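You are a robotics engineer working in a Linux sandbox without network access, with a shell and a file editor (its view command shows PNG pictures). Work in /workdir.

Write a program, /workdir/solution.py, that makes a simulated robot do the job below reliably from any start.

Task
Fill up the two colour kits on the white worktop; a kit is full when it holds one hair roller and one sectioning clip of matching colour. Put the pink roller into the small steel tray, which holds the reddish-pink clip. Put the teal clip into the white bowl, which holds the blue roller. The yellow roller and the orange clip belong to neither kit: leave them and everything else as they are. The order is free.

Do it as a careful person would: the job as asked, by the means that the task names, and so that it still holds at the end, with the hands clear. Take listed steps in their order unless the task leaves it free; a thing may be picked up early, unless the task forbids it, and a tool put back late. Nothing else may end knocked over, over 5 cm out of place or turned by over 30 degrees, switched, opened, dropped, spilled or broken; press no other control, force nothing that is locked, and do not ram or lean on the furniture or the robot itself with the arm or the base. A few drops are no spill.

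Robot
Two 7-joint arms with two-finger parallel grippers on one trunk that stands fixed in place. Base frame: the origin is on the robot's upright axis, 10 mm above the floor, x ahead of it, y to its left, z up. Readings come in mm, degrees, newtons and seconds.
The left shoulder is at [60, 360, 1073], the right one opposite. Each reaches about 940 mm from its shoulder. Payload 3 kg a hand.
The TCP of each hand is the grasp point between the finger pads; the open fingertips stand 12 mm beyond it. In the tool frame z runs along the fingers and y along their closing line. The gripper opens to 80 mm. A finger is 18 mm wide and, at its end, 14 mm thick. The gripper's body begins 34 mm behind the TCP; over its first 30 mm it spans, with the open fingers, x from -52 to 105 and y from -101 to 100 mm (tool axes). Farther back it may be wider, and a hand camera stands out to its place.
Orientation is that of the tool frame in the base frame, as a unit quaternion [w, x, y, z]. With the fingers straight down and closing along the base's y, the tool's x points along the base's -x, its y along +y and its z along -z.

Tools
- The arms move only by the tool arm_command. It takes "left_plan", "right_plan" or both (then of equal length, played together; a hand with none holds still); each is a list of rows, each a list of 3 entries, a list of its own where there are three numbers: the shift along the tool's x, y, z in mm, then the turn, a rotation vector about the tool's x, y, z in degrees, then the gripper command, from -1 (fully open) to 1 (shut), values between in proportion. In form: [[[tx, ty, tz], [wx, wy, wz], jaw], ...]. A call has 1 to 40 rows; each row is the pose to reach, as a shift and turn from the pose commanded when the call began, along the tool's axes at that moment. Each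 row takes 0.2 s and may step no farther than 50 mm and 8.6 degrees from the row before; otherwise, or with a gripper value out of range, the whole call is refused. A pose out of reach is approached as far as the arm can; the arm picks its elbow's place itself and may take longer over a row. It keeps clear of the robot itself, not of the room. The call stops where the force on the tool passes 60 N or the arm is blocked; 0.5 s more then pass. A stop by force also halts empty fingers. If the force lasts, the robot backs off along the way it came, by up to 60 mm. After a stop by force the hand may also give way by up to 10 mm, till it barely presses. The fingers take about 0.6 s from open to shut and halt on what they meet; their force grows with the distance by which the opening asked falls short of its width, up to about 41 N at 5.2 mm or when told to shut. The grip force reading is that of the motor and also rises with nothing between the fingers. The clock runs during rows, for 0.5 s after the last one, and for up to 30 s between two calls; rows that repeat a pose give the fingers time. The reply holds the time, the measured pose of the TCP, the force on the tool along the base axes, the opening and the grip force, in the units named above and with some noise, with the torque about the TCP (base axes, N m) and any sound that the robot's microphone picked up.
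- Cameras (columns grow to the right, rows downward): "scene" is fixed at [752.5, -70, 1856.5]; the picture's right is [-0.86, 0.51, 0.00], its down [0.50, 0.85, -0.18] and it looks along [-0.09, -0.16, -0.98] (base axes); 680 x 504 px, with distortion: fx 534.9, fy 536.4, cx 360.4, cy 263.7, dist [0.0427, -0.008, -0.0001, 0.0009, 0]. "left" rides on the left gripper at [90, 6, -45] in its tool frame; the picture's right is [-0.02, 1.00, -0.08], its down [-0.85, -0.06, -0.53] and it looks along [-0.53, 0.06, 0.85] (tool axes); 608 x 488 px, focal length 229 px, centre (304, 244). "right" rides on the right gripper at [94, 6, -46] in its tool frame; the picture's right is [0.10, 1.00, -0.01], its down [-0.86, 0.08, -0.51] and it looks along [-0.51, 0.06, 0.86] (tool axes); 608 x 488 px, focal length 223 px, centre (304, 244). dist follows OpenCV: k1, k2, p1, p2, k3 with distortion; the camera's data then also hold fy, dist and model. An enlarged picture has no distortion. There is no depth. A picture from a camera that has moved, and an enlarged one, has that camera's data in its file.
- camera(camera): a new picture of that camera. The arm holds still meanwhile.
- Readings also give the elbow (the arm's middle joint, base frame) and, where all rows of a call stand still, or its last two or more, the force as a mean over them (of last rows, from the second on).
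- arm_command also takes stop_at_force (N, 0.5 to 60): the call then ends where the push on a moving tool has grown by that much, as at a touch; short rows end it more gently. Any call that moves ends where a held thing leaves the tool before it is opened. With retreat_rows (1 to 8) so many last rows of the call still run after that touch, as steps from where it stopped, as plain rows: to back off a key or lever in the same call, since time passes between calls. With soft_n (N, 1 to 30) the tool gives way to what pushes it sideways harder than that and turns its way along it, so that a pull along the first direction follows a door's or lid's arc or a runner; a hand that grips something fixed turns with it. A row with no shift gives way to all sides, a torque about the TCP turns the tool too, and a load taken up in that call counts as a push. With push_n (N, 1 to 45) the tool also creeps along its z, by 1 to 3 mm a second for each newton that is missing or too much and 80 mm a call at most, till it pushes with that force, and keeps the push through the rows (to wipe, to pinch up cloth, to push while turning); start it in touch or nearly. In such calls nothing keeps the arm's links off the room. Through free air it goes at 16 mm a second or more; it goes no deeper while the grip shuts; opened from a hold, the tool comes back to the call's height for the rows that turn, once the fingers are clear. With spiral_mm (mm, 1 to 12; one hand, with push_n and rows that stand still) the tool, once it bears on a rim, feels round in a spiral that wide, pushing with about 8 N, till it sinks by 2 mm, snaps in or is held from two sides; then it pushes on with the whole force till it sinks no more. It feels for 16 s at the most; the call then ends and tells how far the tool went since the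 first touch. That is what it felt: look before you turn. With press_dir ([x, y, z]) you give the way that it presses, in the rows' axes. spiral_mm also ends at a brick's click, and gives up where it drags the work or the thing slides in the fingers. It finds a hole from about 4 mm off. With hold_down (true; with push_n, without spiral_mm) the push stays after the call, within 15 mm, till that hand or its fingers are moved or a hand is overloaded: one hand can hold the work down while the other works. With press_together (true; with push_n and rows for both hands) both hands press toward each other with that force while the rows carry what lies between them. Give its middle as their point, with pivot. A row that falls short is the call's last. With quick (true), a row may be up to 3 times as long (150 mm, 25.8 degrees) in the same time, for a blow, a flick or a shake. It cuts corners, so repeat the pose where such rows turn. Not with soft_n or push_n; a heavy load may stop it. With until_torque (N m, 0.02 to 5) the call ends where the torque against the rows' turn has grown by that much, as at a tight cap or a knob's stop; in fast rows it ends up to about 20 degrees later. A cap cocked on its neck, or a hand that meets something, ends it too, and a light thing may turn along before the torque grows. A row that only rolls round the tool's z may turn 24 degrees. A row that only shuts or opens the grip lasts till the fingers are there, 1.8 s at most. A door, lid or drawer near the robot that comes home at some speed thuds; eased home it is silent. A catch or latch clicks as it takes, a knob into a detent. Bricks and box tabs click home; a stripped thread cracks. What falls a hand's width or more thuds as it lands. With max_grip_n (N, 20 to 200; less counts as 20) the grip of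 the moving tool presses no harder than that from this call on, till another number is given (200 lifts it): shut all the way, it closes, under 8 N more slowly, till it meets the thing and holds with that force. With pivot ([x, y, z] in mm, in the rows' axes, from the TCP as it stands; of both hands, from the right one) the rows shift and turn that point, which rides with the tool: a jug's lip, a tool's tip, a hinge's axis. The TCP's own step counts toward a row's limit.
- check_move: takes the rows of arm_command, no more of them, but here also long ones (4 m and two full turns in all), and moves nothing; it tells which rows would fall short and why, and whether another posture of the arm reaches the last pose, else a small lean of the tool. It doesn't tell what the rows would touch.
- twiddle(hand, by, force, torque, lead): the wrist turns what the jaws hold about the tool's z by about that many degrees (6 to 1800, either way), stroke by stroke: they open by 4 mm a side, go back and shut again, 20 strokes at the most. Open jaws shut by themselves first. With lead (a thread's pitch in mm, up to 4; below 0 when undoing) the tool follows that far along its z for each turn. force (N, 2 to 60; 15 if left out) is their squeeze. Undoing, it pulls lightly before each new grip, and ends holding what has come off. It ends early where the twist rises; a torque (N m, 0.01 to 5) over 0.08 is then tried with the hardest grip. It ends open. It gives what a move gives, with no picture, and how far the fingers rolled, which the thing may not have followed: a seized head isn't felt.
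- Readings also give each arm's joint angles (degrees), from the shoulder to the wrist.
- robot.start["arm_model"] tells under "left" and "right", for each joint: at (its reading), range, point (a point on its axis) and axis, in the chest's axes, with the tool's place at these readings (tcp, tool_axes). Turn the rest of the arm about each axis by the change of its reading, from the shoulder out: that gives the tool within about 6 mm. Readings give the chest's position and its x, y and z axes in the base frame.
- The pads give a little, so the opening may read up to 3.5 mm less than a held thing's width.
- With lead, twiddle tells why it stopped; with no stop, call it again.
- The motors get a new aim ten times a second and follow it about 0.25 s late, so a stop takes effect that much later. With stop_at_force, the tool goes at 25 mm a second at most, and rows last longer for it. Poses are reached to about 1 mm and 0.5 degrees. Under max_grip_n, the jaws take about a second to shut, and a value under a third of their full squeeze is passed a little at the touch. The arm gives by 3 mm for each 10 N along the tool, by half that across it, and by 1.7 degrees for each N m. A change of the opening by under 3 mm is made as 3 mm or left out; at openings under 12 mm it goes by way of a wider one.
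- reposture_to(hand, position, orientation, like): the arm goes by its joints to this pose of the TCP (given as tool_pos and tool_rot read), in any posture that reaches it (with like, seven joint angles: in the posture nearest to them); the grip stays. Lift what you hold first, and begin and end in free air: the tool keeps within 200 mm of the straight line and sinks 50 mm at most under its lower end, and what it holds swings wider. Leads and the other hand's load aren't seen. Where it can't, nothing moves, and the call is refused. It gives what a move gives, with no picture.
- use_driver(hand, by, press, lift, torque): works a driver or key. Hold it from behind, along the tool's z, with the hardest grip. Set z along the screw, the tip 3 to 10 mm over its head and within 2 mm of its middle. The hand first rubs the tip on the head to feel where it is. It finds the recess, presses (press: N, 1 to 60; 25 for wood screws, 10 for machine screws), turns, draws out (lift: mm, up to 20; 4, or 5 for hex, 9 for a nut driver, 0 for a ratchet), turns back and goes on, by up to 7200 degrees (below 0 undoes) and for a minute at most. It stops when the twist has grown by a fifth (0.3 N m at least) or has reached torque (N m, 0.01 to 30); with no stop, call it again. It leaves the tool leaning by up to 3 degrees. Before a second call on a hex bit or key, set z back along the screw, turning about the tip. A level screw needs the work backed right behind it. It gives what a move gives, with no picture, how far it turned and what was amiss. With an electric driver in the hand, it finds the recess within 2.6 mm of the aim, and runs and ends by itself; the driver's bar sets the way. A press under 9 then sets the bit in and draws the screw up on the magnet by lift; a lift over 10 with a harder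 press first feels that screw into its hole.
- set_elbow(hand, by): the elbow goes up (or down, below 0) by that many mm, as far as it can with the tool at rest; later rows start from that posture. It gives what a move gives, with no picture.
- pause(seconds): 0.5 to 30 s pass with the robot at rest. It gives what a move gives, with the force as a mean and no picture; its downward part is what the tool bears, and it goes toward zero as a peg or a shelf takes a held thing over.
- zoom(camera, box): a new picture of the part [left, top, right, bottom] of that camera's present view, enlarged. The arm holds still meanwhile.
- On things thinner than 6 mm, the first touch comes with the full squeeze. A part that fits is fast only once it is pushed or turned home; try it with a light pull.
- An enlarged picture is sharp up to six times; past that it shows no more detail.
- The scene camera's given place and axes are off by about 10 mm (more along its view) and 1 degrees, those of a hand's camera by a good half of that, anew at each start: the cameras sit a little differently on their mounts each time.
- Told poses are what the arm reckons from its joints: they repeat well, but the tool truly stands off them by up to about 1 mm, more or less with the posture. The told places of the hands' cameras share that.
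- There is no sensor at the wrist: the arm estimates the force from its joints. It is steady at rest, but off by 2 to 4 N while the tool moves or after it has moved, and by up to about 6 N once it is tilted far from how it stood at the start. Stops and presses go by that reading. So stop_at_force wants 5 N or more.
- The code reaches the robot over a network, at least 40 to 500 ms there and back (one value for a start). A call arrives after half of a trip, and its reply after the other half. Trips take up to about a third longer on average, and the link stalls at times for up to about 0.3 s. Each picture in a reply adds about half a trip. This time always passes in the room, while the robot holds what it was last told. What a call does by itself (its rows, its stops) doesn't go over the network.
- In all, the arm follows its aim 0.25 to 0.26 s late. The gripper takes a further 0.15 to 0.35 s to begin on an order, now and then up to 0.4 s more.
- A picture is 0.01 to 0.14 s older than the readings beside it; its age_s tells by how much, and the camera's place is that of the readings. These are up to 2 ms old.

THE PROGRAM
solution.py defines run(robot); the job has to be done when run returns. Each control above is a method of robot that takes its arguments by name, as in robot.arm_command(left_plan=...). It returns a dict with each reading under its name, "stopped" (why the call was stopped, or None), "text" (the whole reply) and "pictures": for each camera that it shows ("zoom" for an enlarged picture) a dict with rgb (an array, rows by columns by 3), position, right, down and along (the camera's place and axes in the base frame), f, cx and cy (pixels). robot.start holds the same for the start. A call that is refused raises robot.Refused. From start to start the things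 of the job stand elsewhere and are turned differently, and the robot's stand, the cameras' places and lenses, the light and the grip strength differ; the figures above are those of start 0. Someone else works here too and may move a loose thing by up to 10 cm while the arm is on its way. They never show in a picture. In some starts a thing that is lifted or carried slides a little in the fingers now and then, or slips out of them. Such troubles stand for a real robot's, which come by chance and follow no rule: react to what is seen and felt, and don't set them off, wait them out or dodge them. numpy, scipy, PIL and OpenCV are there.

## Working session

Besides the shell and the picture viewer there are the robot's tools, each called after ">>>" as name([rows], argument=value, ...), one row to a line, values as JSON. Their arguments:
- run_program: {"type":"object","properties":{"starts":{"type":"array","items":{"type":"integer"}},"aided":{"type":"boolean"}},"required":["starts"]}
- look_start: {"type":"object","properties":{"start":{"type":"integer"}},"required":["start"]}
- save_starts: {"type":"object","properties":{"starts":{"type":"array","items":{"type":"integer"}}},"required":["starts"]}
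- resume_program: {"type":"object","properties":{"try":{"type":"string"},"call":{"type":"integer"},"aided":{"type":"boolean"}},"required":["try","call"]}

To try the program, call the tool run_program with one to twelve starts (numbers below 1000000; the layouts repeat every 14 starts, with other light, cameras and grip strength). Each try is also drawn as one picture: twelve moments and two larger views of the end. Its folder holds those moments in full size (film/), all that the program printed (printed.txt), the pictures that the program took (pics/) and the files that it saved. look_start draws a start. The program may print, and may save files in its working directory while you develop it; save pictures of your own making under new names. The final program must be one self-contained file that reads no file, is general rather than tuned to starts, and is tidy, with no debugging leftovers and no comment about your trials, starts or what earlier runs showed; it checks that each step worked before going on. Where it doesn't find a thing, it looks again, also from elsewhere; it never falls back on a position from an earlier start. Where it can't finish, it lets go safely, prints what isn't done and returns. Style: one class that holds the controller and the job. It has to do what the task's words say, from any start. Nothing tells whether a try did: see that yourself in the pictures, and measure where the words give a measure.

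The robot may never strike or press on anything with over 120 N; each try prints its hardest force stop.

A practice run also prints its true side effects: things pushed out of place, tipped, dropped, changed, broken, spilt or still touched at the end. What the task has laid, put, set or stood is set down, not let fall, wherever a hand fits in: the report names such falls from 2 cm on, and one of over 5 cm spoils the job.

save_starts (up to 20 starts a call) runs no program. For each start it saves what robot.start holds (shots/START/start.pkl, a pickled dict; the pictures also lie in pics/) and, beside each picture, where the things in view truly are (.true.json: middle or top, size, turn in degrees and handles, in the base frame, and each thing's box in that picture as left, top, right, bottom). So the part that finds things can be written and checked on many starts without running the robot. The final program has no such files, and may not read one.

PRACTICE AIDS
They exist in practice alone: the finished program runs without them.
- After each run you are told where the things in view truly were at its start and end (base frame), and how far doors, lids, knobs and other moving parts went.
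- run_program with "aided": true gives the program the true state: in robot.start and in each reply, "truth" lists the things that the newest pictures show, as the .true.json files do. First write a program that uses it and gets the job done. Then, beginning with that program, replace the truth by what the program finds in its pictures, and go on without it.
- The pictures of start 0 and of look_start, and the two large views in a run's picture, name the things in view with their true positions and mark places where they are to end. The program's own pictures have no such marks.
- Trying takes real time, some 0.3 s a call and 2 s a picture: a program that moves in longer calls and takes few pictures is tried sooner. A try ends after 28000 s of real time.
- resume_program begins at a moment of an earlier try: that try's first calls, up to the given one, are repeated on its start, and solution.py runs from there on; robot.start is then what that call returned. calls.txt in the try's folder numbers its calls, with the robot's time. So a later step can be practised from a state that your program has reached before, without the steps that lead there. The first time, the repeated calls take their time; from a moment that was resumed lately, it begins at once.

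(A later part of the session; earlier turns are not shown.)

```bash
cd /workdir && sed -n 760,1071p dev/core.py; cat dev/tail.py
```

```text
        self.lenses = robot.start["pictures"]
        chest = np.array(robot.start["chest position"])
        self.arms = {hand: (chest + robot.start["arm_model"][hand]["point"][0], side)
                     for hand, side in SIDES.items()}
        self.brackets = {hand: np.linalg.inv(self.tool(hand)) @ camera_pose(self.lenses[hand]) for hand in SIDES}
        self.mounts = {camera: np.eye(4) for camera in self.lenses}
        self.openings = dict.fromkeys(SIDES, OPEN)
        self.table = None
        self.things = {}
        self.relief = None
        self.load = None

    # Moving

    def tool(self, hand):
        pose = frame(self.readings[hand + "_tool_pos"])
        pose[:3, :3] = Rotation.from_quat(np.roll(self.readings[hand + "_tool_rot"], -1)).as_matrix()
        return pose

    def width(self, hand):
        return self.readings[hand + "_gripper_width"]

    def place_of(self, hand, pose):
        """A tool pose as position, lean and yaw, with the yaw taken the way that the wrist can roll."""
        shoulder, side = self.arms[hand]
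        lean = unit(np.cross(-UP, pose[:3, 2])) * np.degrees(np.arccos(min(-pose[2, 2], 1)))
        yaw = turn_of(frame(turn=-lean) @ pose @ DOWN)[2]
        middle = np.angle((pose[:2, 3] - shoulder[:2]) @ (1, 1j), deg=True) - 45 * side
        return np.r_[pose[:3, 3], lean[:2], middle + (yaw - middle + 180) % 360 - 180]

    def follow(self, hand, poses, **options):
        """Pass through the poses, one to a row. Returns why the arm was stopped, or None."""
        jaw = 1 - 2 * self.openings[hand] / OPEN
        for first in range(0, len(poses), 40):
            steps = np.linalg.inv(self.tool(hand)) @ np.array(poses[first:first + 40])
            rows = [[step[:3, 3].tolist(), turn_of(step).tolist(), jaw] for step in steps]
            self.readings = self.robot.arm_command(**{hand + "_plan": rows}, max_grip_n=20, **options)
            if self.readings["stopped"]:
                return self.readings["stopped"]
        return None

    def line(self, hand, start, goal, step):
        """Poses from one pose to another, at most so many mm apart."""
        a, b = self.place_of(hand, start), self.place_of(hand, goal)
        count = int(max(length((b - a)[:3]) / step, length((b - a)[3:]) / min(step, 7))) + 1
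        return [tool_pose(place) for place in np.linspace(a, b, count + 1)[1:]]

    def go(self, hand, stations, step, **options):
        """Move by way of these poses and make sure of arriving."""
        stations = [self.tool(hand), *stations]
        poses = [pose for a, b in zip(stations, stations[1:]) for pose in self.line(hand, a, b, step)]
        stopped = self.follow(hand, poses + poses[-1:], **options)
        miss = np.linalg.inv(stations[-1]) @ self.tool(hand)
        if stopped or length(miss[:3, 3]) > 12 or length(turn_of(miss)) > 4:
            raise RuntimeError(f"the {hand} hand did not arrive: {stopped or 'it fell short'}")

    def travel(self, hand, goal):
        """Go to a pose, rising over whatever stands between."""
        start, stations = self.tool(hand), []
        if self.relief:
            way = np.array([start, *self.line(hand, start, goal, 8)])
            low = [finger_points(round(self.width(hand)))]
            if self.load and self.load.hand == hand:
                low.append(carried(np.linalg.inv(self.load.grip), SKINS[self.load.name][::3]))
            room = headroom(self.relief.grid, self.relief.wide, way, np.vstack([BODY_POINTS, *low]))
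            if room.min() < 15:
                cruise = (way[:, 2, 3] - room).max() + 20
                stations = [raised(pose, over(cruise, pose[2, 3])) for pose in (start, goal)]
        self.go(hand, [*stations, goal], 25 if self.load else 40)

    def lower(self, hand, goal):
        """Come down to a pose slowly, ready to stop at a touch."""
        near = nudged(goal, 8 * way_up(goal))
        poses = self.line(hand, self.tool(hand), near, 5) + self.line(hand, near, goal, 2)
        stopped = self.follow(hand, poses + [goal], stop_at_force=8)
        if length(self.tool(hand)[:3, 3] - goal[:3, 3]) > 4:
            raise RuntimeError(f"the {hand} hand did not get down: {stopped or 'it fell short'}")

    def rise(self, hand, height):
        start = self.tool(hand)
        clear = nudged(start, 15 * way_up(start))
        self.follow(hand, self.line(hand, start, clear, 5) + self.line(hand, clear, raised(clear, height - 15), 15))

    def set_fingers(self, hand, opening):
        self.openings[hand] = opening
        self.follow(hand, [self.tool(hand)] * 4)

    def rest(self, hand):
        pose = mirrored(hand, REST)
        if length(self.tool(hand)[:3, 3] - pose[:3, 3]) > 20:
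            self.travel(hand, pose)

    # Seeing

    def robot_solids(self, camera):
        """Convex point clouds that cover the parts of the robot that this camera may see."""
        solids = []
        for hand, arm in self.arms.items():
            tool = self.tool(hand)
            fingers = [np.vstack(part) for part in finger_parts(self.width(hand))]
            solids += [carried(tool, solid) for solid in fingers + BODY_SOLIDS[:1 if camera == hand else None]]
            if camera != hand:
                joints = [tool[:3, 3] - 200 * tool[:3, 2], posture(*arm, tool)[0],
                          self.readings[hand + "_elbow"], arm[0]]
                solids += [np.vstack([JOINT_BALL + a, JOINT_BALL + b]) for a, b in zip(joints, joints[1:])]
        return solids

    def shoot(self, camera, point=None, radius=None):
        """A whole picture, or one enlarged around a point, and the robot's parts as they then stood."""
        if point is None:
            picture = self.robot.camera(camera=camera)["pictures"][camera]
            return [(make_view(camera, picture), self.robot_solids(camera))]
        lens = self.lenses[camera]
        pose = self.tool(camera) @ self.brackets[camera] if camera in SIDES else camera_pose(lens)
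        local = carried(np.linalg.inv(pose @ self.mounts[camera]), np.array([point]))[0]
        size = np.array(lens["rgb"].shape[1::-1])
        middle = local[:2] / max(local[2], 1) * lens["f"] + (lens["cx"], lens["cy"])
        half = size / size[1] * radius * lens["f"] * length(local) / max(local[2], 1) ** 2
        half = np.clip(half, size / 12, size / 2)
        if np.any(np.abs(middle - size / 2) > size / 2 + half / 2):
            return []
        middle = np.clip(middle, half, size - half)
        box = np.rint(np.r_[middle - half, middle + half]).astype(int).tolist()
        picture = self.robot.zoom(camera=camera, box=box)["pictures"]["zoom"]
        return [(make_view(camera, picture), self.robot_solids(camera))]

    def developed(self, shots):
        return [masked(view._replace(pose=view.pose @ self.mounts[view.camera]), solids) for view, solids in shots]

    def look(self, hand, point, radius):
        """This hand's whole view, and close views of a point from the other two cameras."""
        others = [shot for camera in self.lenses if camera != hand for shot in self.shoot(camera, point, radius)]
        return self.developed(self.shoot(hand) + others)

    def survey(self):
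        """Look the worktop over from many sides, and from others again till the job's things are found."""
        shots = []
        for shift in ((0, 0, 0), (-50, -110, 30), (-70, 50, 60)):
            for hand in SIDES:
                self.rest(hand)
            for y in (-260, 0, 260):
                shots += self.shoot("scene", np.array([WORK_MIDDLE[0], y, self.table or USUAL_WORKTOP]), 220)
            for hand in SIDES:
                shots += self.shoot(hand)
                for place in LOOKOUTS:
                    self.travel(hand, mirrored(hand, np.add(place, (*shift, 0, 0, 0))))
                    shots += self.shoot(hand)
                self.rest(hand)
            if self.table is None:
                self.mounts, self.table = calibrate(self.developed(shots), USUAL_WORKTOP) or (self.mounts, None)
            if self.table is not None:
                self.things = find_all(self.developed(shots), self.table)
                self.relief = relief_of(self.things, self.table)
                held = {self.load.name} if self.load else set()
                if {ROLLER, CLIP, TRAY, BOWL} <= set(self.things) | held:
                    return

    def refit(self, name, views):
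        """Measure the thing anew where it was last seen. It must still be there."""
        old = self.things[name]
        match = fit(KINDS[name], views, old, np.diag([3, 3, 0, 0, 0, 4])[:, [0, 1, 5]])
        if match.score < 0.3 or length(match.pose[:3, 3] - old[:3, 3]) > 12:
            raise RuntimeError(f"the {name} is no longer where it was")
        self.things[name] = match.pose
        return match.pose @ np.linalg.inv(old)

    def check_vessel(self, name, views):
        match = fit_rims(RIMS[name], views, self.things[name])
        if match.score < 0.25 or length(match.pose[:3, 3] - self.things[name][:3, 3]) > 4:
            raise RuntimeError(f"the {name} is no longer where it was")

    def check_load(self, views=None):
        """Make sure that the thing is still held and, given views, measure how it sits in the fingers."""
        name, hand, grip, width = self.load
        if self.width(hand) < 0.3 * width:
            raise RuntimeError(f"the {name} is not in the fingers")
        if views:
            tool = self.tool(hand)
            freedom = np.kron(np.eye(2), tool[:3, :3]) * (4, 0.3, 4, 1, 8, 2)
            match = fit(KINDS[name], views, tool @ np.linalg.inv(grip), freedom)
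            if match.score > 0.3:
                self.load = self.load._replace(grip=np.linalg.inv(match.pose) @ tool)

    # The job

    def plan(self, name):
        """The hand, grasp and grip with which the thing can both be taken and be set down."""
        self.relief = relief_of({k: pose for k, pose in self.things.items() if k != name}, self.table)
        beds = beds_for(name, self.things, self.relief)
        options = []
        for hand, (grip, width, cost) in product(SIDES, grips_on(name)):
            grasp = choose_grasp(self.arms[hand], self.relief, name, self.things[name], grip, width)
            options.append((cost + grasp.cost, hand, grasp, grip, width))
        least, best = np.inf, None
        for cost, hand, grasp, grip, width in sorted(options, key=lambda option: option[0]):
            if cost < least:
                cost += choose_release(self.arms[hand], self.relief, name, beds, grip, width).cost
            if cost < least:
                least, best = cost, (hand, grasp, width)
        if best is None:
            raise RuntimeError(f"no clear way to take the {name} and set it down")
        return best

    def take(self, name):
        hand, grasp, width = self.plan(name)
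        goal = grasp.pose
        self.openings[hand] = OPEN
        self.travel(hand, nudged(goal, 55 * way_up(goal)))
        goal = self.refit(name, self.look(hand, self.things[name][:3, 3], 90)) @ goal
        self.openings[hand] = grasp.opening
        self.go(hand, [nudged(goal, 35 * way_up(goal))], 5)
        self.refit(name, self.developed(self.shoot(hand)))
        self.lower(hand, goal)
        self.refit(name, self.developed(self.shoot(hand)))
        self.set_fingers(hand, SHUT)
        if not -5 < self.width(hand) - width < 8:
            raise RuntimeError(f"the fingers did not close on the {name}")
        self.load = Load(name, hand, pinched(np.linalg.inv(self.things[name]) @ self.tool(hand)), width)
        self.rise(hand, 45)
        self.check_load(self.look(hand, self.tool(hand)[:3, 3], 90))

    def put(self, name):
        hand, (vessel, _) = self.load.hand, KITS[name]
        self.relief = relief_of({k: pose for k, pose in self.things.items() if k != name}, self.table)
        beds = beds_for(name, self.things, self.relief)

        def release():
            choice = choose_release(self.arms[hand], self.relief, name, beds, self.load.grip, self.width(hand))
            if choice is NO_CHOICE:
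                raise RuntimeError(f"no clear way to set the {name} down")
            return choice

        self.travel(hand, raised(release().pose, 50))
        views = self.look(hand, self.things[vessel][:3, 3] + 50 * UP, 110)
        self.check_load(views)
        self.check_vessel(vessel, views)
        choice = release()
        self.go(hand, [raised(choice.pose, 45), raised(choice.pose, 25)], 10)
        self.check_load()
        self.lower(hand, choice.pose)
        self.let_go(hand, choice.opening)
        return hand

    def let_go(self, hand, opening):
        self.set_fingers(hand, opening)
        self.load = None
        self.rise(hand, 60)
        self.openings[hand] = OPEN

    def inspect(self, name, hand):
        """Back away from the vessel, looking into it on the way, and see where the thing has come to lie."""
        vessel, mate = KITS[name]
        self.relief = relief_of({k: pose for k, pose in self.things.items() if k != name}, self.table)
        shots = []
        for _ in range(2):
            tool = self.tool(hand)
            self.travel(hand, nudged(tool, 40 * UP + 25 * unit(self.arms[hand][0] - tool[:3, 3])))
            shots += self.shoot(hand)
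        self.rest(hand)
        views = self.developed(shots + self.shoot("scene", self.things[vessel][:3, 3] + 30 * UP, 110))
        for thing in (name, mate):
            match = find(KINDS[thing], views, self.table)
            if match.score > 0.2:
                self.things[thing] = match.pose
        self.relief = relief_of(self.things, self.table)
        if not self.done(name):
            raise RuntimeError(f"the {name} is not seen in the {vessel}")

    def done(self, name):
        vessel = KITS[name][0]
        return {name, vessel} <= set(self.things) and lies_in(name, self.things[name], self.things[vessel])

    def recover(self):
        """After a setback: free the hands unless they carry something, lift them, and look again."""
        if self.load and self.width(self.load.hand) < 0.3 * self.load.width:
            self.load = None
        for hand in SIDES:
            low = self.table is not None and self.tool(hand)[2, 3] < self.table + 100
            if self.load and self.load.hand == hand:
                self.rise(hand, 40)
            elif low:
                self.let_go(hand, min(max(self.width(hand) + 10, 22), OPEN))
            else:
                self.openings[hand] = OPEN
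        self.survey()

    def fill(self, name):
        missing = {name, KITS[name][0]} - set(self.things) - ({name} if self.load else set())
        if missing:
            raise RuntimeError("not found: " + ", ".join(sorted(missing)))
        if not self.load:
            self.take(name)
        self.inspect(name, self.put(name))

    def run(self):
        self.survey()
        for name in KITS:
            for _ in range(5):
                if self.done(name) and not self.load:
                    break
                try:
                    self.fill(name)
                except RuntimeError as setback:
                    print(f"Looking again: {setback}.")
                    self.recover()
        for name, (vessel, _) in KITS.items():
            if not self.done(name):
                print(f"Not done: the {name} is not in the {vessel}.")


def run(robot):
    KitFiller(robot).run()


# ======== development only
import pickle, time, traceback, functools
_LOG = open('notes.txt', 'w'); _CALLS = []; _T = [0]
np.set_printoptions(precision=1, suppress=True, linewidth=200)
def _note(*a): print('%6.1f' % _T[0], *a, file=_LOG, flush=True)
def _ps(P):
    if P is None: return 'None'
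    return '%s yaw %.1f pitch %.1f zup %.2f' % (P[:3, 3], np.degrees(np.arctan2(P[1, 0], P[0, 0])), np.degrees(np.arcsin(np.clip(P[2, 0], -1, 1))), P[2, 2])
def _truth(name, P):
    tr = next((c[2].get('truth') for c in _CALLS[::-1] if c[2].get('truth')), None)
    key = 'sectioning clip' if 'clip' in name else 'hair roller' if 'roller' in name else 'pin tray' if 'tray' in name else 'tint bowl' if 'bowl' in name else '???'
    c = [t for t in tr or [] if key in t['name']]
    if not c or P is None: return ''
    t = min(c, key=lambda t: length(P[:3, 3] - t['centre'])); p = np.array(t['centre']); a = np.radians(t['yaw'])
    if 'clip' in name: p = p + 5.8 * np.array([np.sin(a), -np.cos(a), 0])
    return '| err %s true yaw %s tilt %s' % (P[:3, 3] - p, t['yaw'], t['tilt'])
class _Proxy:
    def __init__(s, r): s._r = r; s.start = r.start; s.Refused = r.Refused
    def __getattr__(s, n):
        def f(**k):
            r = getattr(s._r, n)(**k); _CALLS.append((n, k, r)); _T[0] = r.get('time', _T[0])
            if n == 'arm_command':
                h = 'left' if 'left_plan' in k else 'right'
                extra = [l for l in r['text'].split('\n') if not l.startswith(('left_', 'right_', 'chest', 'time', 'left joints', 'right joints'))]
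                _note('  #%d' % len(_CALLS), h, len(k[h + '_plan']), 'rows ->', _K[0].place_of(h, _toolof(r, h)), 'w', r[h + '_gripper_width'], 'g', r[h + '_grip_force'], 'F', r[h + '_ft_force'], 'q', np.round(r[h + '_joint angles']).astype(int), r['stopped'] or '', extra or '')
            return r
        return f
def _toolof(r, h):
    P = frame(r[h + '_tool_pos']); P[:3, :3] = Rotation.from_quat(np.roll(r[h + '_tool_rot'], -1)).as_matrix(); return P
_K = [None]; _depth = [0]
def _wrap(name, show):
    f = globals()[name]
    def g(*a, **k):
        t = time.process_time(); _depth[0] += 1
        try: r = f(*a, **k)
        finally: _depth[0] -= 1
        if not _depth[0]: _note(name, show(a, r), '(%.1fs)' % (time.process_time() - t))
        return r
    globals()[name] = g
def _kn(a): return next((n for n, k in KINDS.items() if k.shape is a[0].shape and abs(k.hue - a[0].hue) < 40), '?')
def _rn(a): return next(n for n, k in RIMS.items() if k is a[0])
_sm = lambda nm: lambda a, r: '%s %s score %.2f w %.1f %s' % (nm(a), _ps(r.pose), r.score, r.weight, _truth(nm(a), r.pose))
for _n in ('fit', 'find'): _wrap(_n, _sm(_kn))
for _n in ('fit_rims', 'find_rims'): _wrap(_n, _sm(_rn))
_wrap('calibrate', lambda a, r: r and r[1])
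def _wm(name):
    f = getattr(KitFiller, name)
    def g(s, *a, **k):
        _note('>', name, *[x for x in a if isinstance(x, str)], *[s.place_of(a[0], x) for x in a if isinstance(x, np.ndarray) and x.shape == (4, 4)]); t = time.process_time()
        try: r = f(s, *a, **k)
        except RuntimeError as e: _note('! ', name, e); raise
        if name == 'plan': _note('plan', r[0], 'cost %.1f' % r[1].cost, s.place_of(r[0], r[1].pose), r[1].opening, '(%.1fs)' % (time.process_time() - t)); _S.append((dict(s.things), s.table, s.mounts))
        return r
    setattr(KitFiller, name, g)
_S = []
for _n in ('plan', 'put', 'inspect', 'recover', 'lower'): _wm(_n)
def run(robot):
    k = _K[0] = KitFiller(_Proxy(robot))
    try: k.run()
    finally: pickle.dump((robot.start, _CALLS, _S), open('log.pkl', 'wb'))
```

```bash
cd /workdir && cat dev/core.py dev/tail.py > solution.py && python3 -c "import ast;ast.parse(open('solution.py').read())"
```

```text
(no output)
```

>>> run_program(starts=[0], aided=true)

```text
start 0: the program ran to its end; ended at 147 s after 83 calls; force stops 0; side effects: none; picture: runs/006_start0/film.png
truly, at the start (base frame, mm): small hair roller middle [775.0, -294.0, 932.0], turned -161.0 degrees; pin tray middle [772.0, -179.0, 910.0], turned 158.0 degrees; sectioning clip middle [646.0, -206.0, 907.0], turned -119.0 degrees; tint bowl middle [810.0, -32.0, 930.0], turned -168.0 degrees; tint bowl middle [716.0, 102.0, 930.0], turned 177.0 degrees; orange clip jaw middle [634.0, -289.0, 907.0], turned to -0.0 degrees (shut 0.0, open 32.0); sectioning clip middle [635.0, -301.0, 907.0], turned 177.0 degrees; teal clip jaw middle [636.0, -201.0, 907.0], turned to -0.0 degrees (shut 0.0, open 32.0); lid middle [891.0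, 92.0, 1053.0], turned -150.0 degrees; medium hair roller middle [810.0, -32.0, 922.0], turned -168.0 degrees; developer bottle middle [891.0, 92.0, 979.0], turned -150.0 degrees; hair grip middle [756.0, -201.0, 905.0], turned 158.0 degrees
truly, at the end (base frame, mm): small hair roller middle [783.0, -160.0, 918.0], turned -22.0 degrees; pin tray middle [772.0, -179.0, 910.0], turned 158.0 degrees; sectioning clip middle [818.0, -33.0, 946.0], turned -105.0 degrees; tint bowl middle [810.0, -32.0, 930.0], turned -168.0 degrees; sectioning clip middle [635.0, -301.0, 907.0], turned 177.0 degrees; orange clip jaw middle [634.0, -289.0, 907.0], turned to -0.0 degrees (shut 0.0, open 32.0)
truly, parts that move: orange clip jaw turns from 0 (shut) to 32 (open) degrees: -0 at the start, -0 to -0 on the way, -0 at the end; teal clip jaw turns from 0 (shut) to 32 (open) degrees: -0 at the start, -0 to -0 on the way, -0 at the end; pink clip jaw turns from 0 (shut) to 32 (open) degrees: -0 at the start, -0 to -0 on the way, -0 at the end; kitchen scale tare button slides from 0 (shut) to 2 (open) mm: -0 at the start, -0 to -0 on the way, -0 at the end
```

View /workdir/runs/006_start0/film.png

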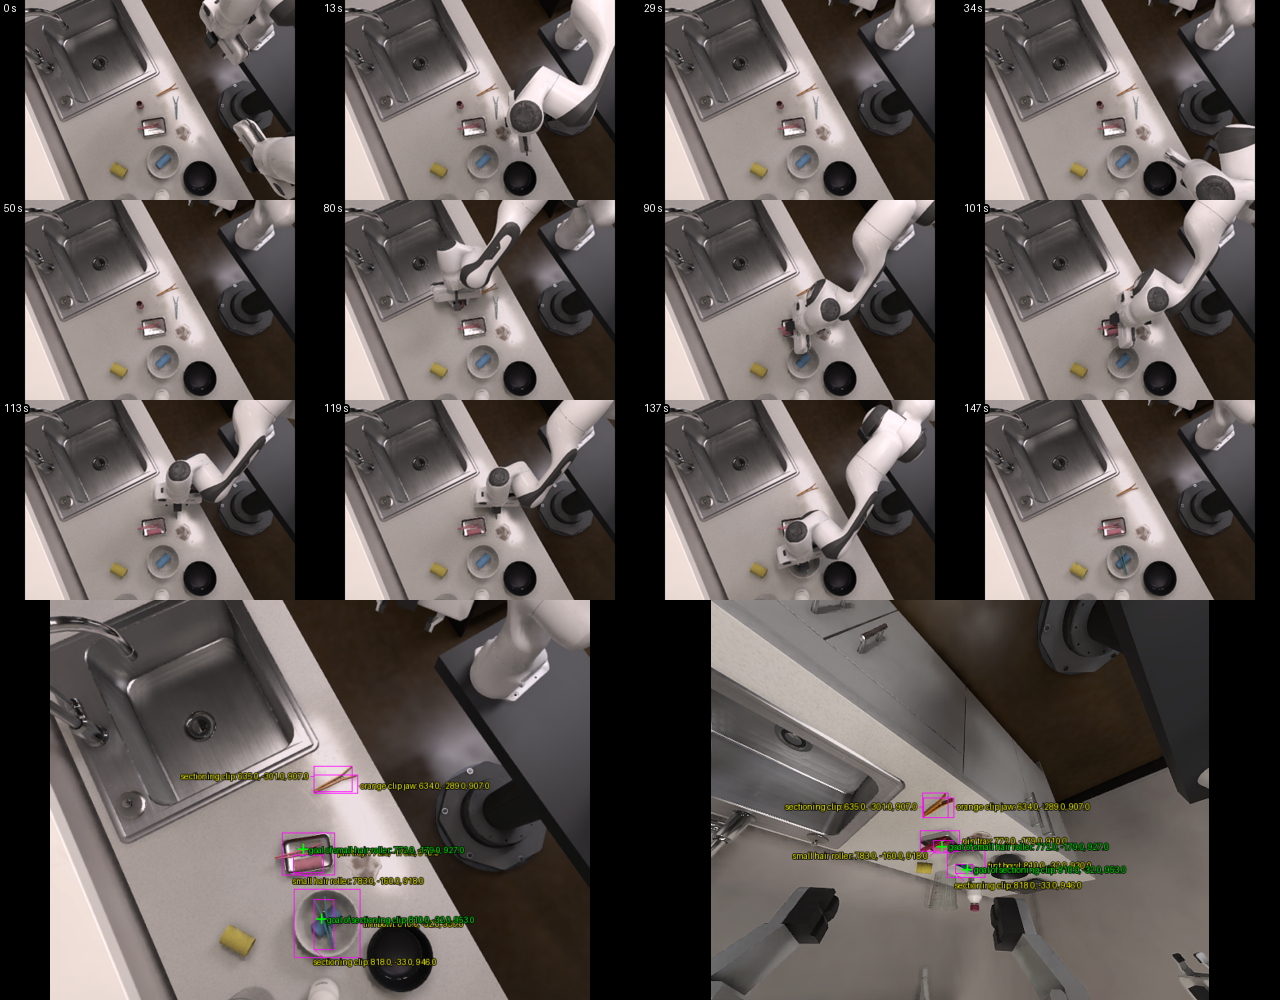

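```bash
cd /workdir/runs/006_start0 && ls . film pics | head -90; cat printed.txt; cut -c1-230 notes.txt
```

```text
.:
calls.txt
film
film.png
log.pkl
notes.txt
pics
printed.txt
solution.py

film:
00_0s.png
01_13s.png
02_29s.png
03_34s.png
04_50s.png
05_80s.png
06_90s.png
07_101s.png
08_113s.png
09_119s.png
10_137s.png
11_147s.png

pics:
000_left.json
000_left.png
000_right.json
000_right.png
000_scene.json
000_scene.png
004_zoom.json
004_zoom.png
005_zoom.json
005_zoom.png
006_zoom.json
006_zoom.png
007_right.json
007_right.png
009_right.json
009_right.png
012_right.json
012_right.png
014_right.json
014_right.png
017_right.json
017_right.png
019_right.json
019_right.png
022_left.json
022_left.png
024_left.json
024_left.png
027_left.json
027_left.png
029_left.json
029_left.png
032_left.json
032_left.png
034_left.json
034_left.png
039_zoom.json
039_zoom.png
040_zoom.json
040_zoom.png
041_right.json
041_right.png
043_right.json
043_right.png
046_right.json
046_right.png
050_zoom.json
050_zoom.png
051_zoom.json
051_zoom.png
052_right.json
052_right.png
055_zoom.json
055_zoom.png
056_zoom.json
056_zoom.png
057_right.json
057_right.png
065_right.json
065_right.png
067_right.json
067_right.png
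069_zoom.json
069_zoom.png
073_zoom.json
   2.1   #1 right 7 rows -> [ 400.4 -429.5 1180.    11.4  -16.    35.3] w 80.0 g 0.0 F [0.2, 1.3, 0.2] q [  8 -51 -20 148  -3  66 -42]  
   5.2   #2 left 12 rows -> [ 399.6  430.3 1180.6  -11.2  -16.2  -35.2] w 80.0 g 0.1 F [1.3, -0.3, -0.4] q [ 10 -52 -22 148  -5  66 -40]  
   9.8   #7 right 8 rows -> [ 590.5 -232.  1169.6   -0.2  -12.     9.8] w 80.0 g 0.0 F [-0.3, 0.2, -0.3] q [ 11 -10   4 118  -3  60   6]  
  13.0   #9 right 7 rows -> [ 620.6  -88.7 1140.8    0.     8.1  -25.1] w 80.0 g 0.1 F [-0.2, -1.1, 0.2] q [17 17  9 85  1 86 51]  
  17.7   #11 right 18 rows -> [ 639.6 -120.  1169.9   -9.9  -10.1   90.2] w 80.0 g 0.1 F [-0.2, 1.1, -0.4] q [ 11   9  16  94 -17  73 -59]  
  21.8   #13 right 15 rows -> [ 650.   -59.9 1149.3   -0.2  -32.   180. ] w 80.0 g 0.0 F [-0.7, -1.6, 1.0] q [   9    5   21  111  -27   39 -133]  
  24.5   #15 right 8 rows -> [ 600.4 -200.7 1130.     0.4  -27.9  134.7] w 80.0 g 0.1 F [-1.2, 0.1, 1.3] q [   4  -12   13  132   -9   33 -111]  
  28.8   #17 right 16 rows -> [ 399.2 -429.4 1180.6   10.6  -16.2   35.2] w 80.0 g 0.1 F [-0.5, -0.3, -0.7] q [-17 -48  -2 148  15  68 -57]  
  31.7   #19 left 8 rows -> [ 590.5  230.7 1169.     0.2  -12.1   -9.8] w 80.0 g 0.1 F [1.1, -0.9, -0.6] q [ 13 -10   1 118  -3  60   6]  
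  34.1   #21 left 7 rows -> [ 619.6   90.6 1140.1   -0.     8.1   25.1] w 80.0 g 0.0 F [0.6, 0.6, 0.1] q [19 16  7 86  2 86 50]  
  38.8   #23 left 18 rows -> [ 640.6  119.2 1170.5    9.7   -9.8  -90.5] w 80.0 g 0.0 F [0.5, -0.3, -1.4] q [ 13   9  14  94 -16  73 -59]  
  42.9   #25 left 15 rows -> [ 650.3   60.8 1149.5    0.2  -32.3 -180. ] w 80.0 g 0.1 F [-0.5, 0.1, 0.1] q [  11    5   18  111  -27   39 -134]  
  45.6   #27 left 8 rows -> [ 599.6  199.2 1130.2   -0.   -28.1 -134.6] w 80.0 g 0.0 F [0.8, -1.8, -0.5] q [   6  -12   12  132  -11   33 -109]  
  49.9   #29 left 16 rows -> [ 399.9  430.5 1180.9  -10.9  -16.   -35.3] w 80.0 g 0.1 F [0.3, -1.6, -2.0] q [-14 -47  -4 148  13  68 -56]  
  49.9 calibrate 900.6654659931496 (7.8s)
  49.9 find pink roller [ 775.2 -294.   932.9] yaw 117.5 pitch -88.4 zup -0.01 score 0.86 w 13.4 | err [ 0.2 -0.   0.9] true yaw -161.0 tilt 90 (1.1s)
  49.9 find teal clip [ 640.  -203.6  907.5] yaw -119.5 pitch 0.2 zup 1.00 score 0.53 w 12.8 | err [-1.  -0.4  0.5] true yaw -119.0 tilt 1 (1.4s)
  49.9 find pink clip [ 787.3 -189.1  923. ] yaw 161.1 pitch -9.6 zup 0.98 score 0.54 w 14.2 | err [146.3  14.1  16. ] true yaw -119.0 tilt 1 (1.9s)
  49.9 find orange clip [ 635.  -293.9  907.8] yaw 176.8 pitch -0.2 zup 1.00 score 0.85 w 11.4 | err [-0.3  1.3  0.8] true yaw 177.0 tilt 1 (1.5s)
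  49.9 find blue roller [810.2 -32.3 924.1] yaw 11.6 pitch -2.0 zup 0.98 score 0.58 w 14.4 | err [ 35.2 261.7  -7.9] true yaw -161.0 tilt 90 (1.0s)
  49.9 find yellow roller [992.9 -97.4 923.3] yaw 121.8 pitch 1.4 zup 1.00 score 0.75 w 12.2 | err [217.9 196.6  -8.7] true yaw -161.0 tilt 90 (0.6s)
  49.9 find bottle cap [ 890.3   91.7 1053. ] yaw 159.5 pitch -89.2 zup -0.01 score 0.72 w 9.2  (0.8s)
  49.9 find_rims steel tray [ 772.1 -179.4  900.7] yaw 158.1 pitch 0.0 zup 1.00 score 0.81 w 14.4 | err [ 0.1 -0.4 -9.3] true yaw 158.0 tilt 0 (0.9s)
  49.9 find_rims white bowl [715.9 102.8 900.7] yaw -3.0 pitch 0.0 zup 1.00 score 0.78 w 13.8 | err [-94.1 134.8 -29.3] true yaw -168.0 tilt 0 (0.2s)
  49.9 find_rims white bowl [811.  -31.6 900.7] yaw -1.3 pitch 0.0 zup 1.00 score 0.73 w 13.9 | err [  1.    0.4 -29.3] true yaw -168.0 tilt 0 (0.2s)
  49.9 find_rims jug [1035.9   43.1  900.7] yaw 1.0 pitch 0.0 zup 1.00 score 0.17 w 8.4  (0.3s)
  49.9 > plan pink roller
  49.9 plan right cost 0.6 [ 773.1 -298.6  951.2   32.   -14.3 -114.1] 40 (0.3s)
  73.3   #30 right 23 rows -> [ 773.2 -299.2 1005.9   32.1  -14.6 -114.3] w 80.0 g 0.2 F [-2.0, 1.2, 0.0] q [-15  28  16  96  34  47  92]  
  73.3 fit pink roller [ 774.4 -293.5  932.2] yaw 117.5 pitch -90.0 zup -0.00 score 0.83 w 2.3 | err [-0.6  0.5  0.2] true yaw -161.0 tilt 90 (0.0s)
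  76.5   #34 right 5 rows -> [ 772.7 -297.4  987.    31.9  -14.1 -114. ] w 50.0 g 0.0 F [-0.6, 0.6, 0.4] q [-14  29  16  97  35  45  90]  
  76.5 fit pink roller [ 774.7 -294.   932.2] yaw 117.3 pitch -90.0 zup -0.00 score 0.67 w 1.0 | err [-0.3  0.   0.2] true yaw -161.0 tilt 90 (0.0s)
  76.5 > lower right [ 772.3 -298.1  951.2   32.   -14.3 -114.1]
  80.0   #36 right 12 rows -> [ 771.6 -297.7  950.9   31.9  -14.1 -114. ] w 40.0 g 0.0 F [-0.3, 0.7, -0.2] q [-14  32  17  98  36  42  88]  
  80.0 fit pink roller [ 774.2 -293.8  932.2] yaw 117.2 pitch -90.0 zup -0.00 score 0.63 w 0.9 | err [-0.8  0.2  0.2] true yaw -161.0 tilt 90 (0.0s)
  82.9   #38 right 4 rows -> [ 771.7 -297.8  951.1   31.9  -14.2 -114. ] w 27.2 g 20.2 F [-0.3, 0.7, -0.4] q [-14  32  17  98  36  42  88]  
  85.0   #39 right 7 rows -> [ 772.2 -297.8  995.3   31.9  -14.1 -114. ] w 27.2 g 19.9 F [-0.8, 1.1, -0.8] q [-14  29  16  97  35  46  91]  
  85.0 fit pink roller [ 774.  -293.2  977.4] yaw 69.9 pitch -87.4 zup 0.02 score 0.93 w 1.1 | err [-0.  -0.2  1.4] true yaw 150.0 tilt 90 (0.0s)
  85.0 > put pink roller
  90.0   #43 right 15 rows -> [ 779.7 -160.2  997.6   -5.7  -28.1  -28.9] w 27.2 g 19.8 F [-0.5, -1.3, -0.9] q [ 16  29   0  98 -26  31  66]  
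  90.0 fit pink roller [ 794.4 -166.1  986.2] yaw -21.5 pitch -28.8 zup -0.23 score 0.98 w 0.8 | err [ 0.4 -1.1  1.2] true yaw -23.0 tilt 119 (0.0s)
  90.0 fit_rims steel tray [ 771.8 -179.5  900.7] yaw 157.8 pitch 0.0 zup 1.00 score 0.45 w 2.0 | err [-0.2 -0.5 -9.3] true yaw 158.0 tilt 0 (0.0s)
  92.9   #47 right 5 rows -> [ 777.5 -159.1  970.8   -5.2  -26.9  -29.6] w 26.8 g 18.7 F [-0.2, -0.7, -1.4] q [ 16  31   0  98 -26  29  66]  
  92.9 > lower right [ 777.5 -158.9  946.    -5.3  -27.   -29.6]
  95.7   #48 right 10 rows -> [ 777.1 -158.8  946.9   -5.2  -27.   -29.6] w 26.8 g 18.2 F [-0.4, -0.8, 0.0] q [ 17  33  -1  98 -27  27  68]  
  97.4   #49 right 4 rows -> [ 777.1 -158.8  947.    -5.2  -27.   -29.6] w 34.8 g 0.1 F [-0.4, -0.7, 0.5] q [ 17  33  -1  98 -27  27  68]  
  99.5   #50 right 7 rows -> [ 777.  -160.6 1006.4   -5.2  -26.9  -29.6] w 34.8 g 0.0 F [0.6, 0.1, 0.5] q [ 16  28   1  97 -24  33  64]  
  99.5 > inspect pink roller right
 101.4   #51 right 3 rows -> [ 751.8 -167.3 1048.1   -5.1  -27.2  -29.5] w 79.6 g 0.1 F [1.7, -1.5, -0.6] q [ 16  20   2 102 -23  34  63]  
 103.1   #53 right 3 rows -> [ 728.  -174.  1089.2   -5.2  -27.4  -29.5] w 79.6 g 0.0 F [0.7, -1.5, 1.3] q [ 15  14   2 106 -22  37  61]  
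 106.6   #55 right 12 rows -> [ 400.6 -429.6 1182.    11.   -15.8   35.1] w 79.6 g 0.1 F [-0.2, 1.1, -1.0] q [ 11 -52 -22 148  -5  67 -40]  
 106.6 find pink roller [ 782.8 -157.9  922.7] yaw 157.4 pitch -0.2 zup 1.00 score 0.44 w 3.0 | err [-0.2  2.1  4.7] true yaw -22.0 tilt 110 (0.4s)
 106.6 find pink clip [ 785.6 -189.6  922. ] yaw 162.8 pitch -13.3 zup 0.97 score 0.50 w 3.0 | err [144.6  13.6  15. ] true yaw -119.0 tilt 1 (1.2s)
 106.6 > plan teal clip
 106.6 plan right cost 0.4 [ 636.5 -209.7  915.5    8.7   -4.9   60.4] 26 (1.1s)
 112.8   #57 right 11 rows -> [ 636.2 -210.6  969.9    8.8   -4.6   60.2] w 79.6 g 0.0 F [-1.0, -0.9, -0.7] q [ 32  13 -19 120  17  42 -59]  
 112.8 fit teal clip [ 640.8 -202.9  907.2] yaw -119.7 pitch 0.0 zup 1.00 score 0.91 w 2.0 | err [-0.1  0.3  0.2] true yaw -119.0 tilt 1 (0.0s)
 115.8   #61 right 5 rows -> [ 637.8 -208.9  950.1    8.6   -5.    60.4] w 49.6 g 0.1 F [-1.9, -0.8, -0.9] q [ 32  15 -18 121  19  40 -60]  
 115.8 fit teal clip [ 641.  -202.4  907.2] yaw -119.6 pitch 0.0 zup 1.00 score 0.86 w 1.0 | err [0.1 0.8 0.2] true yaw -119.0 tilt 1 (0.0s)
 115.8 > lower right [ 637.4 -209.   915.5    8.7   -5.    60.3]
 119.3   #63 right 12 rows -> [ 637.8 -208.9  916.2    8.5   -5.    60.4] w 25.6 g 0.1 F [-0.9, 0.4, 0.7] q [ 30  18 -17 122  21  36 -62]  
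 119.3 fit teal clip [ 641.3 -202.4  907.2] yaw -119.8 pitch 0.0 zup 1.00 score 0.77 w 0.9 | err [0.4 0.8 0.2] true yaw -119.0 tilt 1 (0.0s)
 122.0   #65 right 4 rows -> [ 637.8 -208.9  916.3    8.5   -5.    60.4] w 12.0 g 17.0 F [-1.1, 0.5, 0.7] q [ 30  18 -17 122  21  36 -62]  
 124.0   #66 right 6 rows -> [ 637.3 -209.   961.     8.5   -5.    60.4] w 12.0 g 17.6 F [-1.0, -0.2, -0.9] q [ 31  14 -18 121  17  41 -59]  
 124.0 fit teal clip [ 640.2 -203.7  952.5] yaw -118.7 pitch -0.1 zup 1.00 score 0.85 w 1.4 | err [-0.8 -0.5  1.5] true yaw -119.0 tilt 1 (0.1s)
 124.0 > put teal clip
 128.9   #70 right 11 rows -> [ 809.4  -37.2 1008.3   18.9   -6.2   74.2] w 11.6 g 18.0 F [0.6, 0.9, 0.0] q [ 24  50  -7  57  24  63 -63]  
 128.9 fit teal clip [810.9 -31.6 999.9] yaw -105.9 pitch -7.8 zup 0.99 score 0.88 w 1.3 | err [-1.5 -0.2  0.9] true yaw -106.0 tilt 7 (0.1s)
 128.9 fit_rims white bowl [811.4 -31.9 900.7] yaw -4.1 pitch 0.0 zup 1.00 score 0.35 w 2.0 | err [  1.4   0.1 -29.3] true yaw -168.0 tilt 0 (0.0s)
 132.0   #74 right 5 rows -> [809.7 -34.5 983.4  20.8  -8.   74.9] w 11.6 g 17.9 F [-0.9, 0.0, 0.1] q [ 24  49  -6  62  25  56 -66]  
 132.0 > lower right [810.  -34.6 958.3  20.6  -8.1  75.1]
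 134.7   #75 right 10 rows -> [810.1 -34.1 958.4  20.5  -8.4  75. ] w 11.6 g 16.9 F [-1.0, 0.6, 0.1] q [ 25  50  -7  64  27  53 -68]  
 136.8   #76 right 4 rows -> [810.1 -34.1 958.6  20.5  -8.4  75. ] w 21.6 g 0.1 F [-1.0, 0.7, 0.2] q [ 25  50  -7  64  27  53 -68]  
 139.2   #77 right 8 rows -> [ 809.4  -34.6 1018.3   20.5   -8.4   75. ] w 21.6 g 0.0 F [-0.5, 1.9, -0.2] q [ 25  47  -8  60  25  59 -65]  
 139.2 > inspect teal clip right
 141.0   #78 right 3 rows -> [ 786.1  -44.4 1059.7   20.6   -8.5   75. ] w 79.6 g 0.0 F [0.1, 0.6, -0.4] q [ 26  39  -8  68  25  60 -65]  
 142.9   #80 right 3 rows -> [ 763.7  -54.7 1100.5   20.7   -8.6   75. ] w 79.6 g 0.0 F [0.6, 0.7, -0.8] q [ 26  32  -8  74  24  61 -64]  
 147.0   #82 right 15 rows -> [ 400.6 -430.5 1181.5   10.9  -16.    35.1] w 79.6 g 0.1 F [-1.0, -0.1, -0.8] q [  6 -50 -19 148  -2  66 -43]  
 147.0 find teal clip [811.4 -32.  947.7] yaw -104.7 pitch 0.7 zup 1.00 score 0.68 w 3.0 | err [-1.  -0.5  1.7] true yaw -105.0 tilt 1 (1.1s)
 147.0 find blue roller [809.9 -33.1 924.2] yaw 12.4 pitch -0.9 zup 1.00 score 0.70 w 3.0 | err [ 26.9 126.9   6.2] true yaw -22.0 tilt 110 (0.2s)
```

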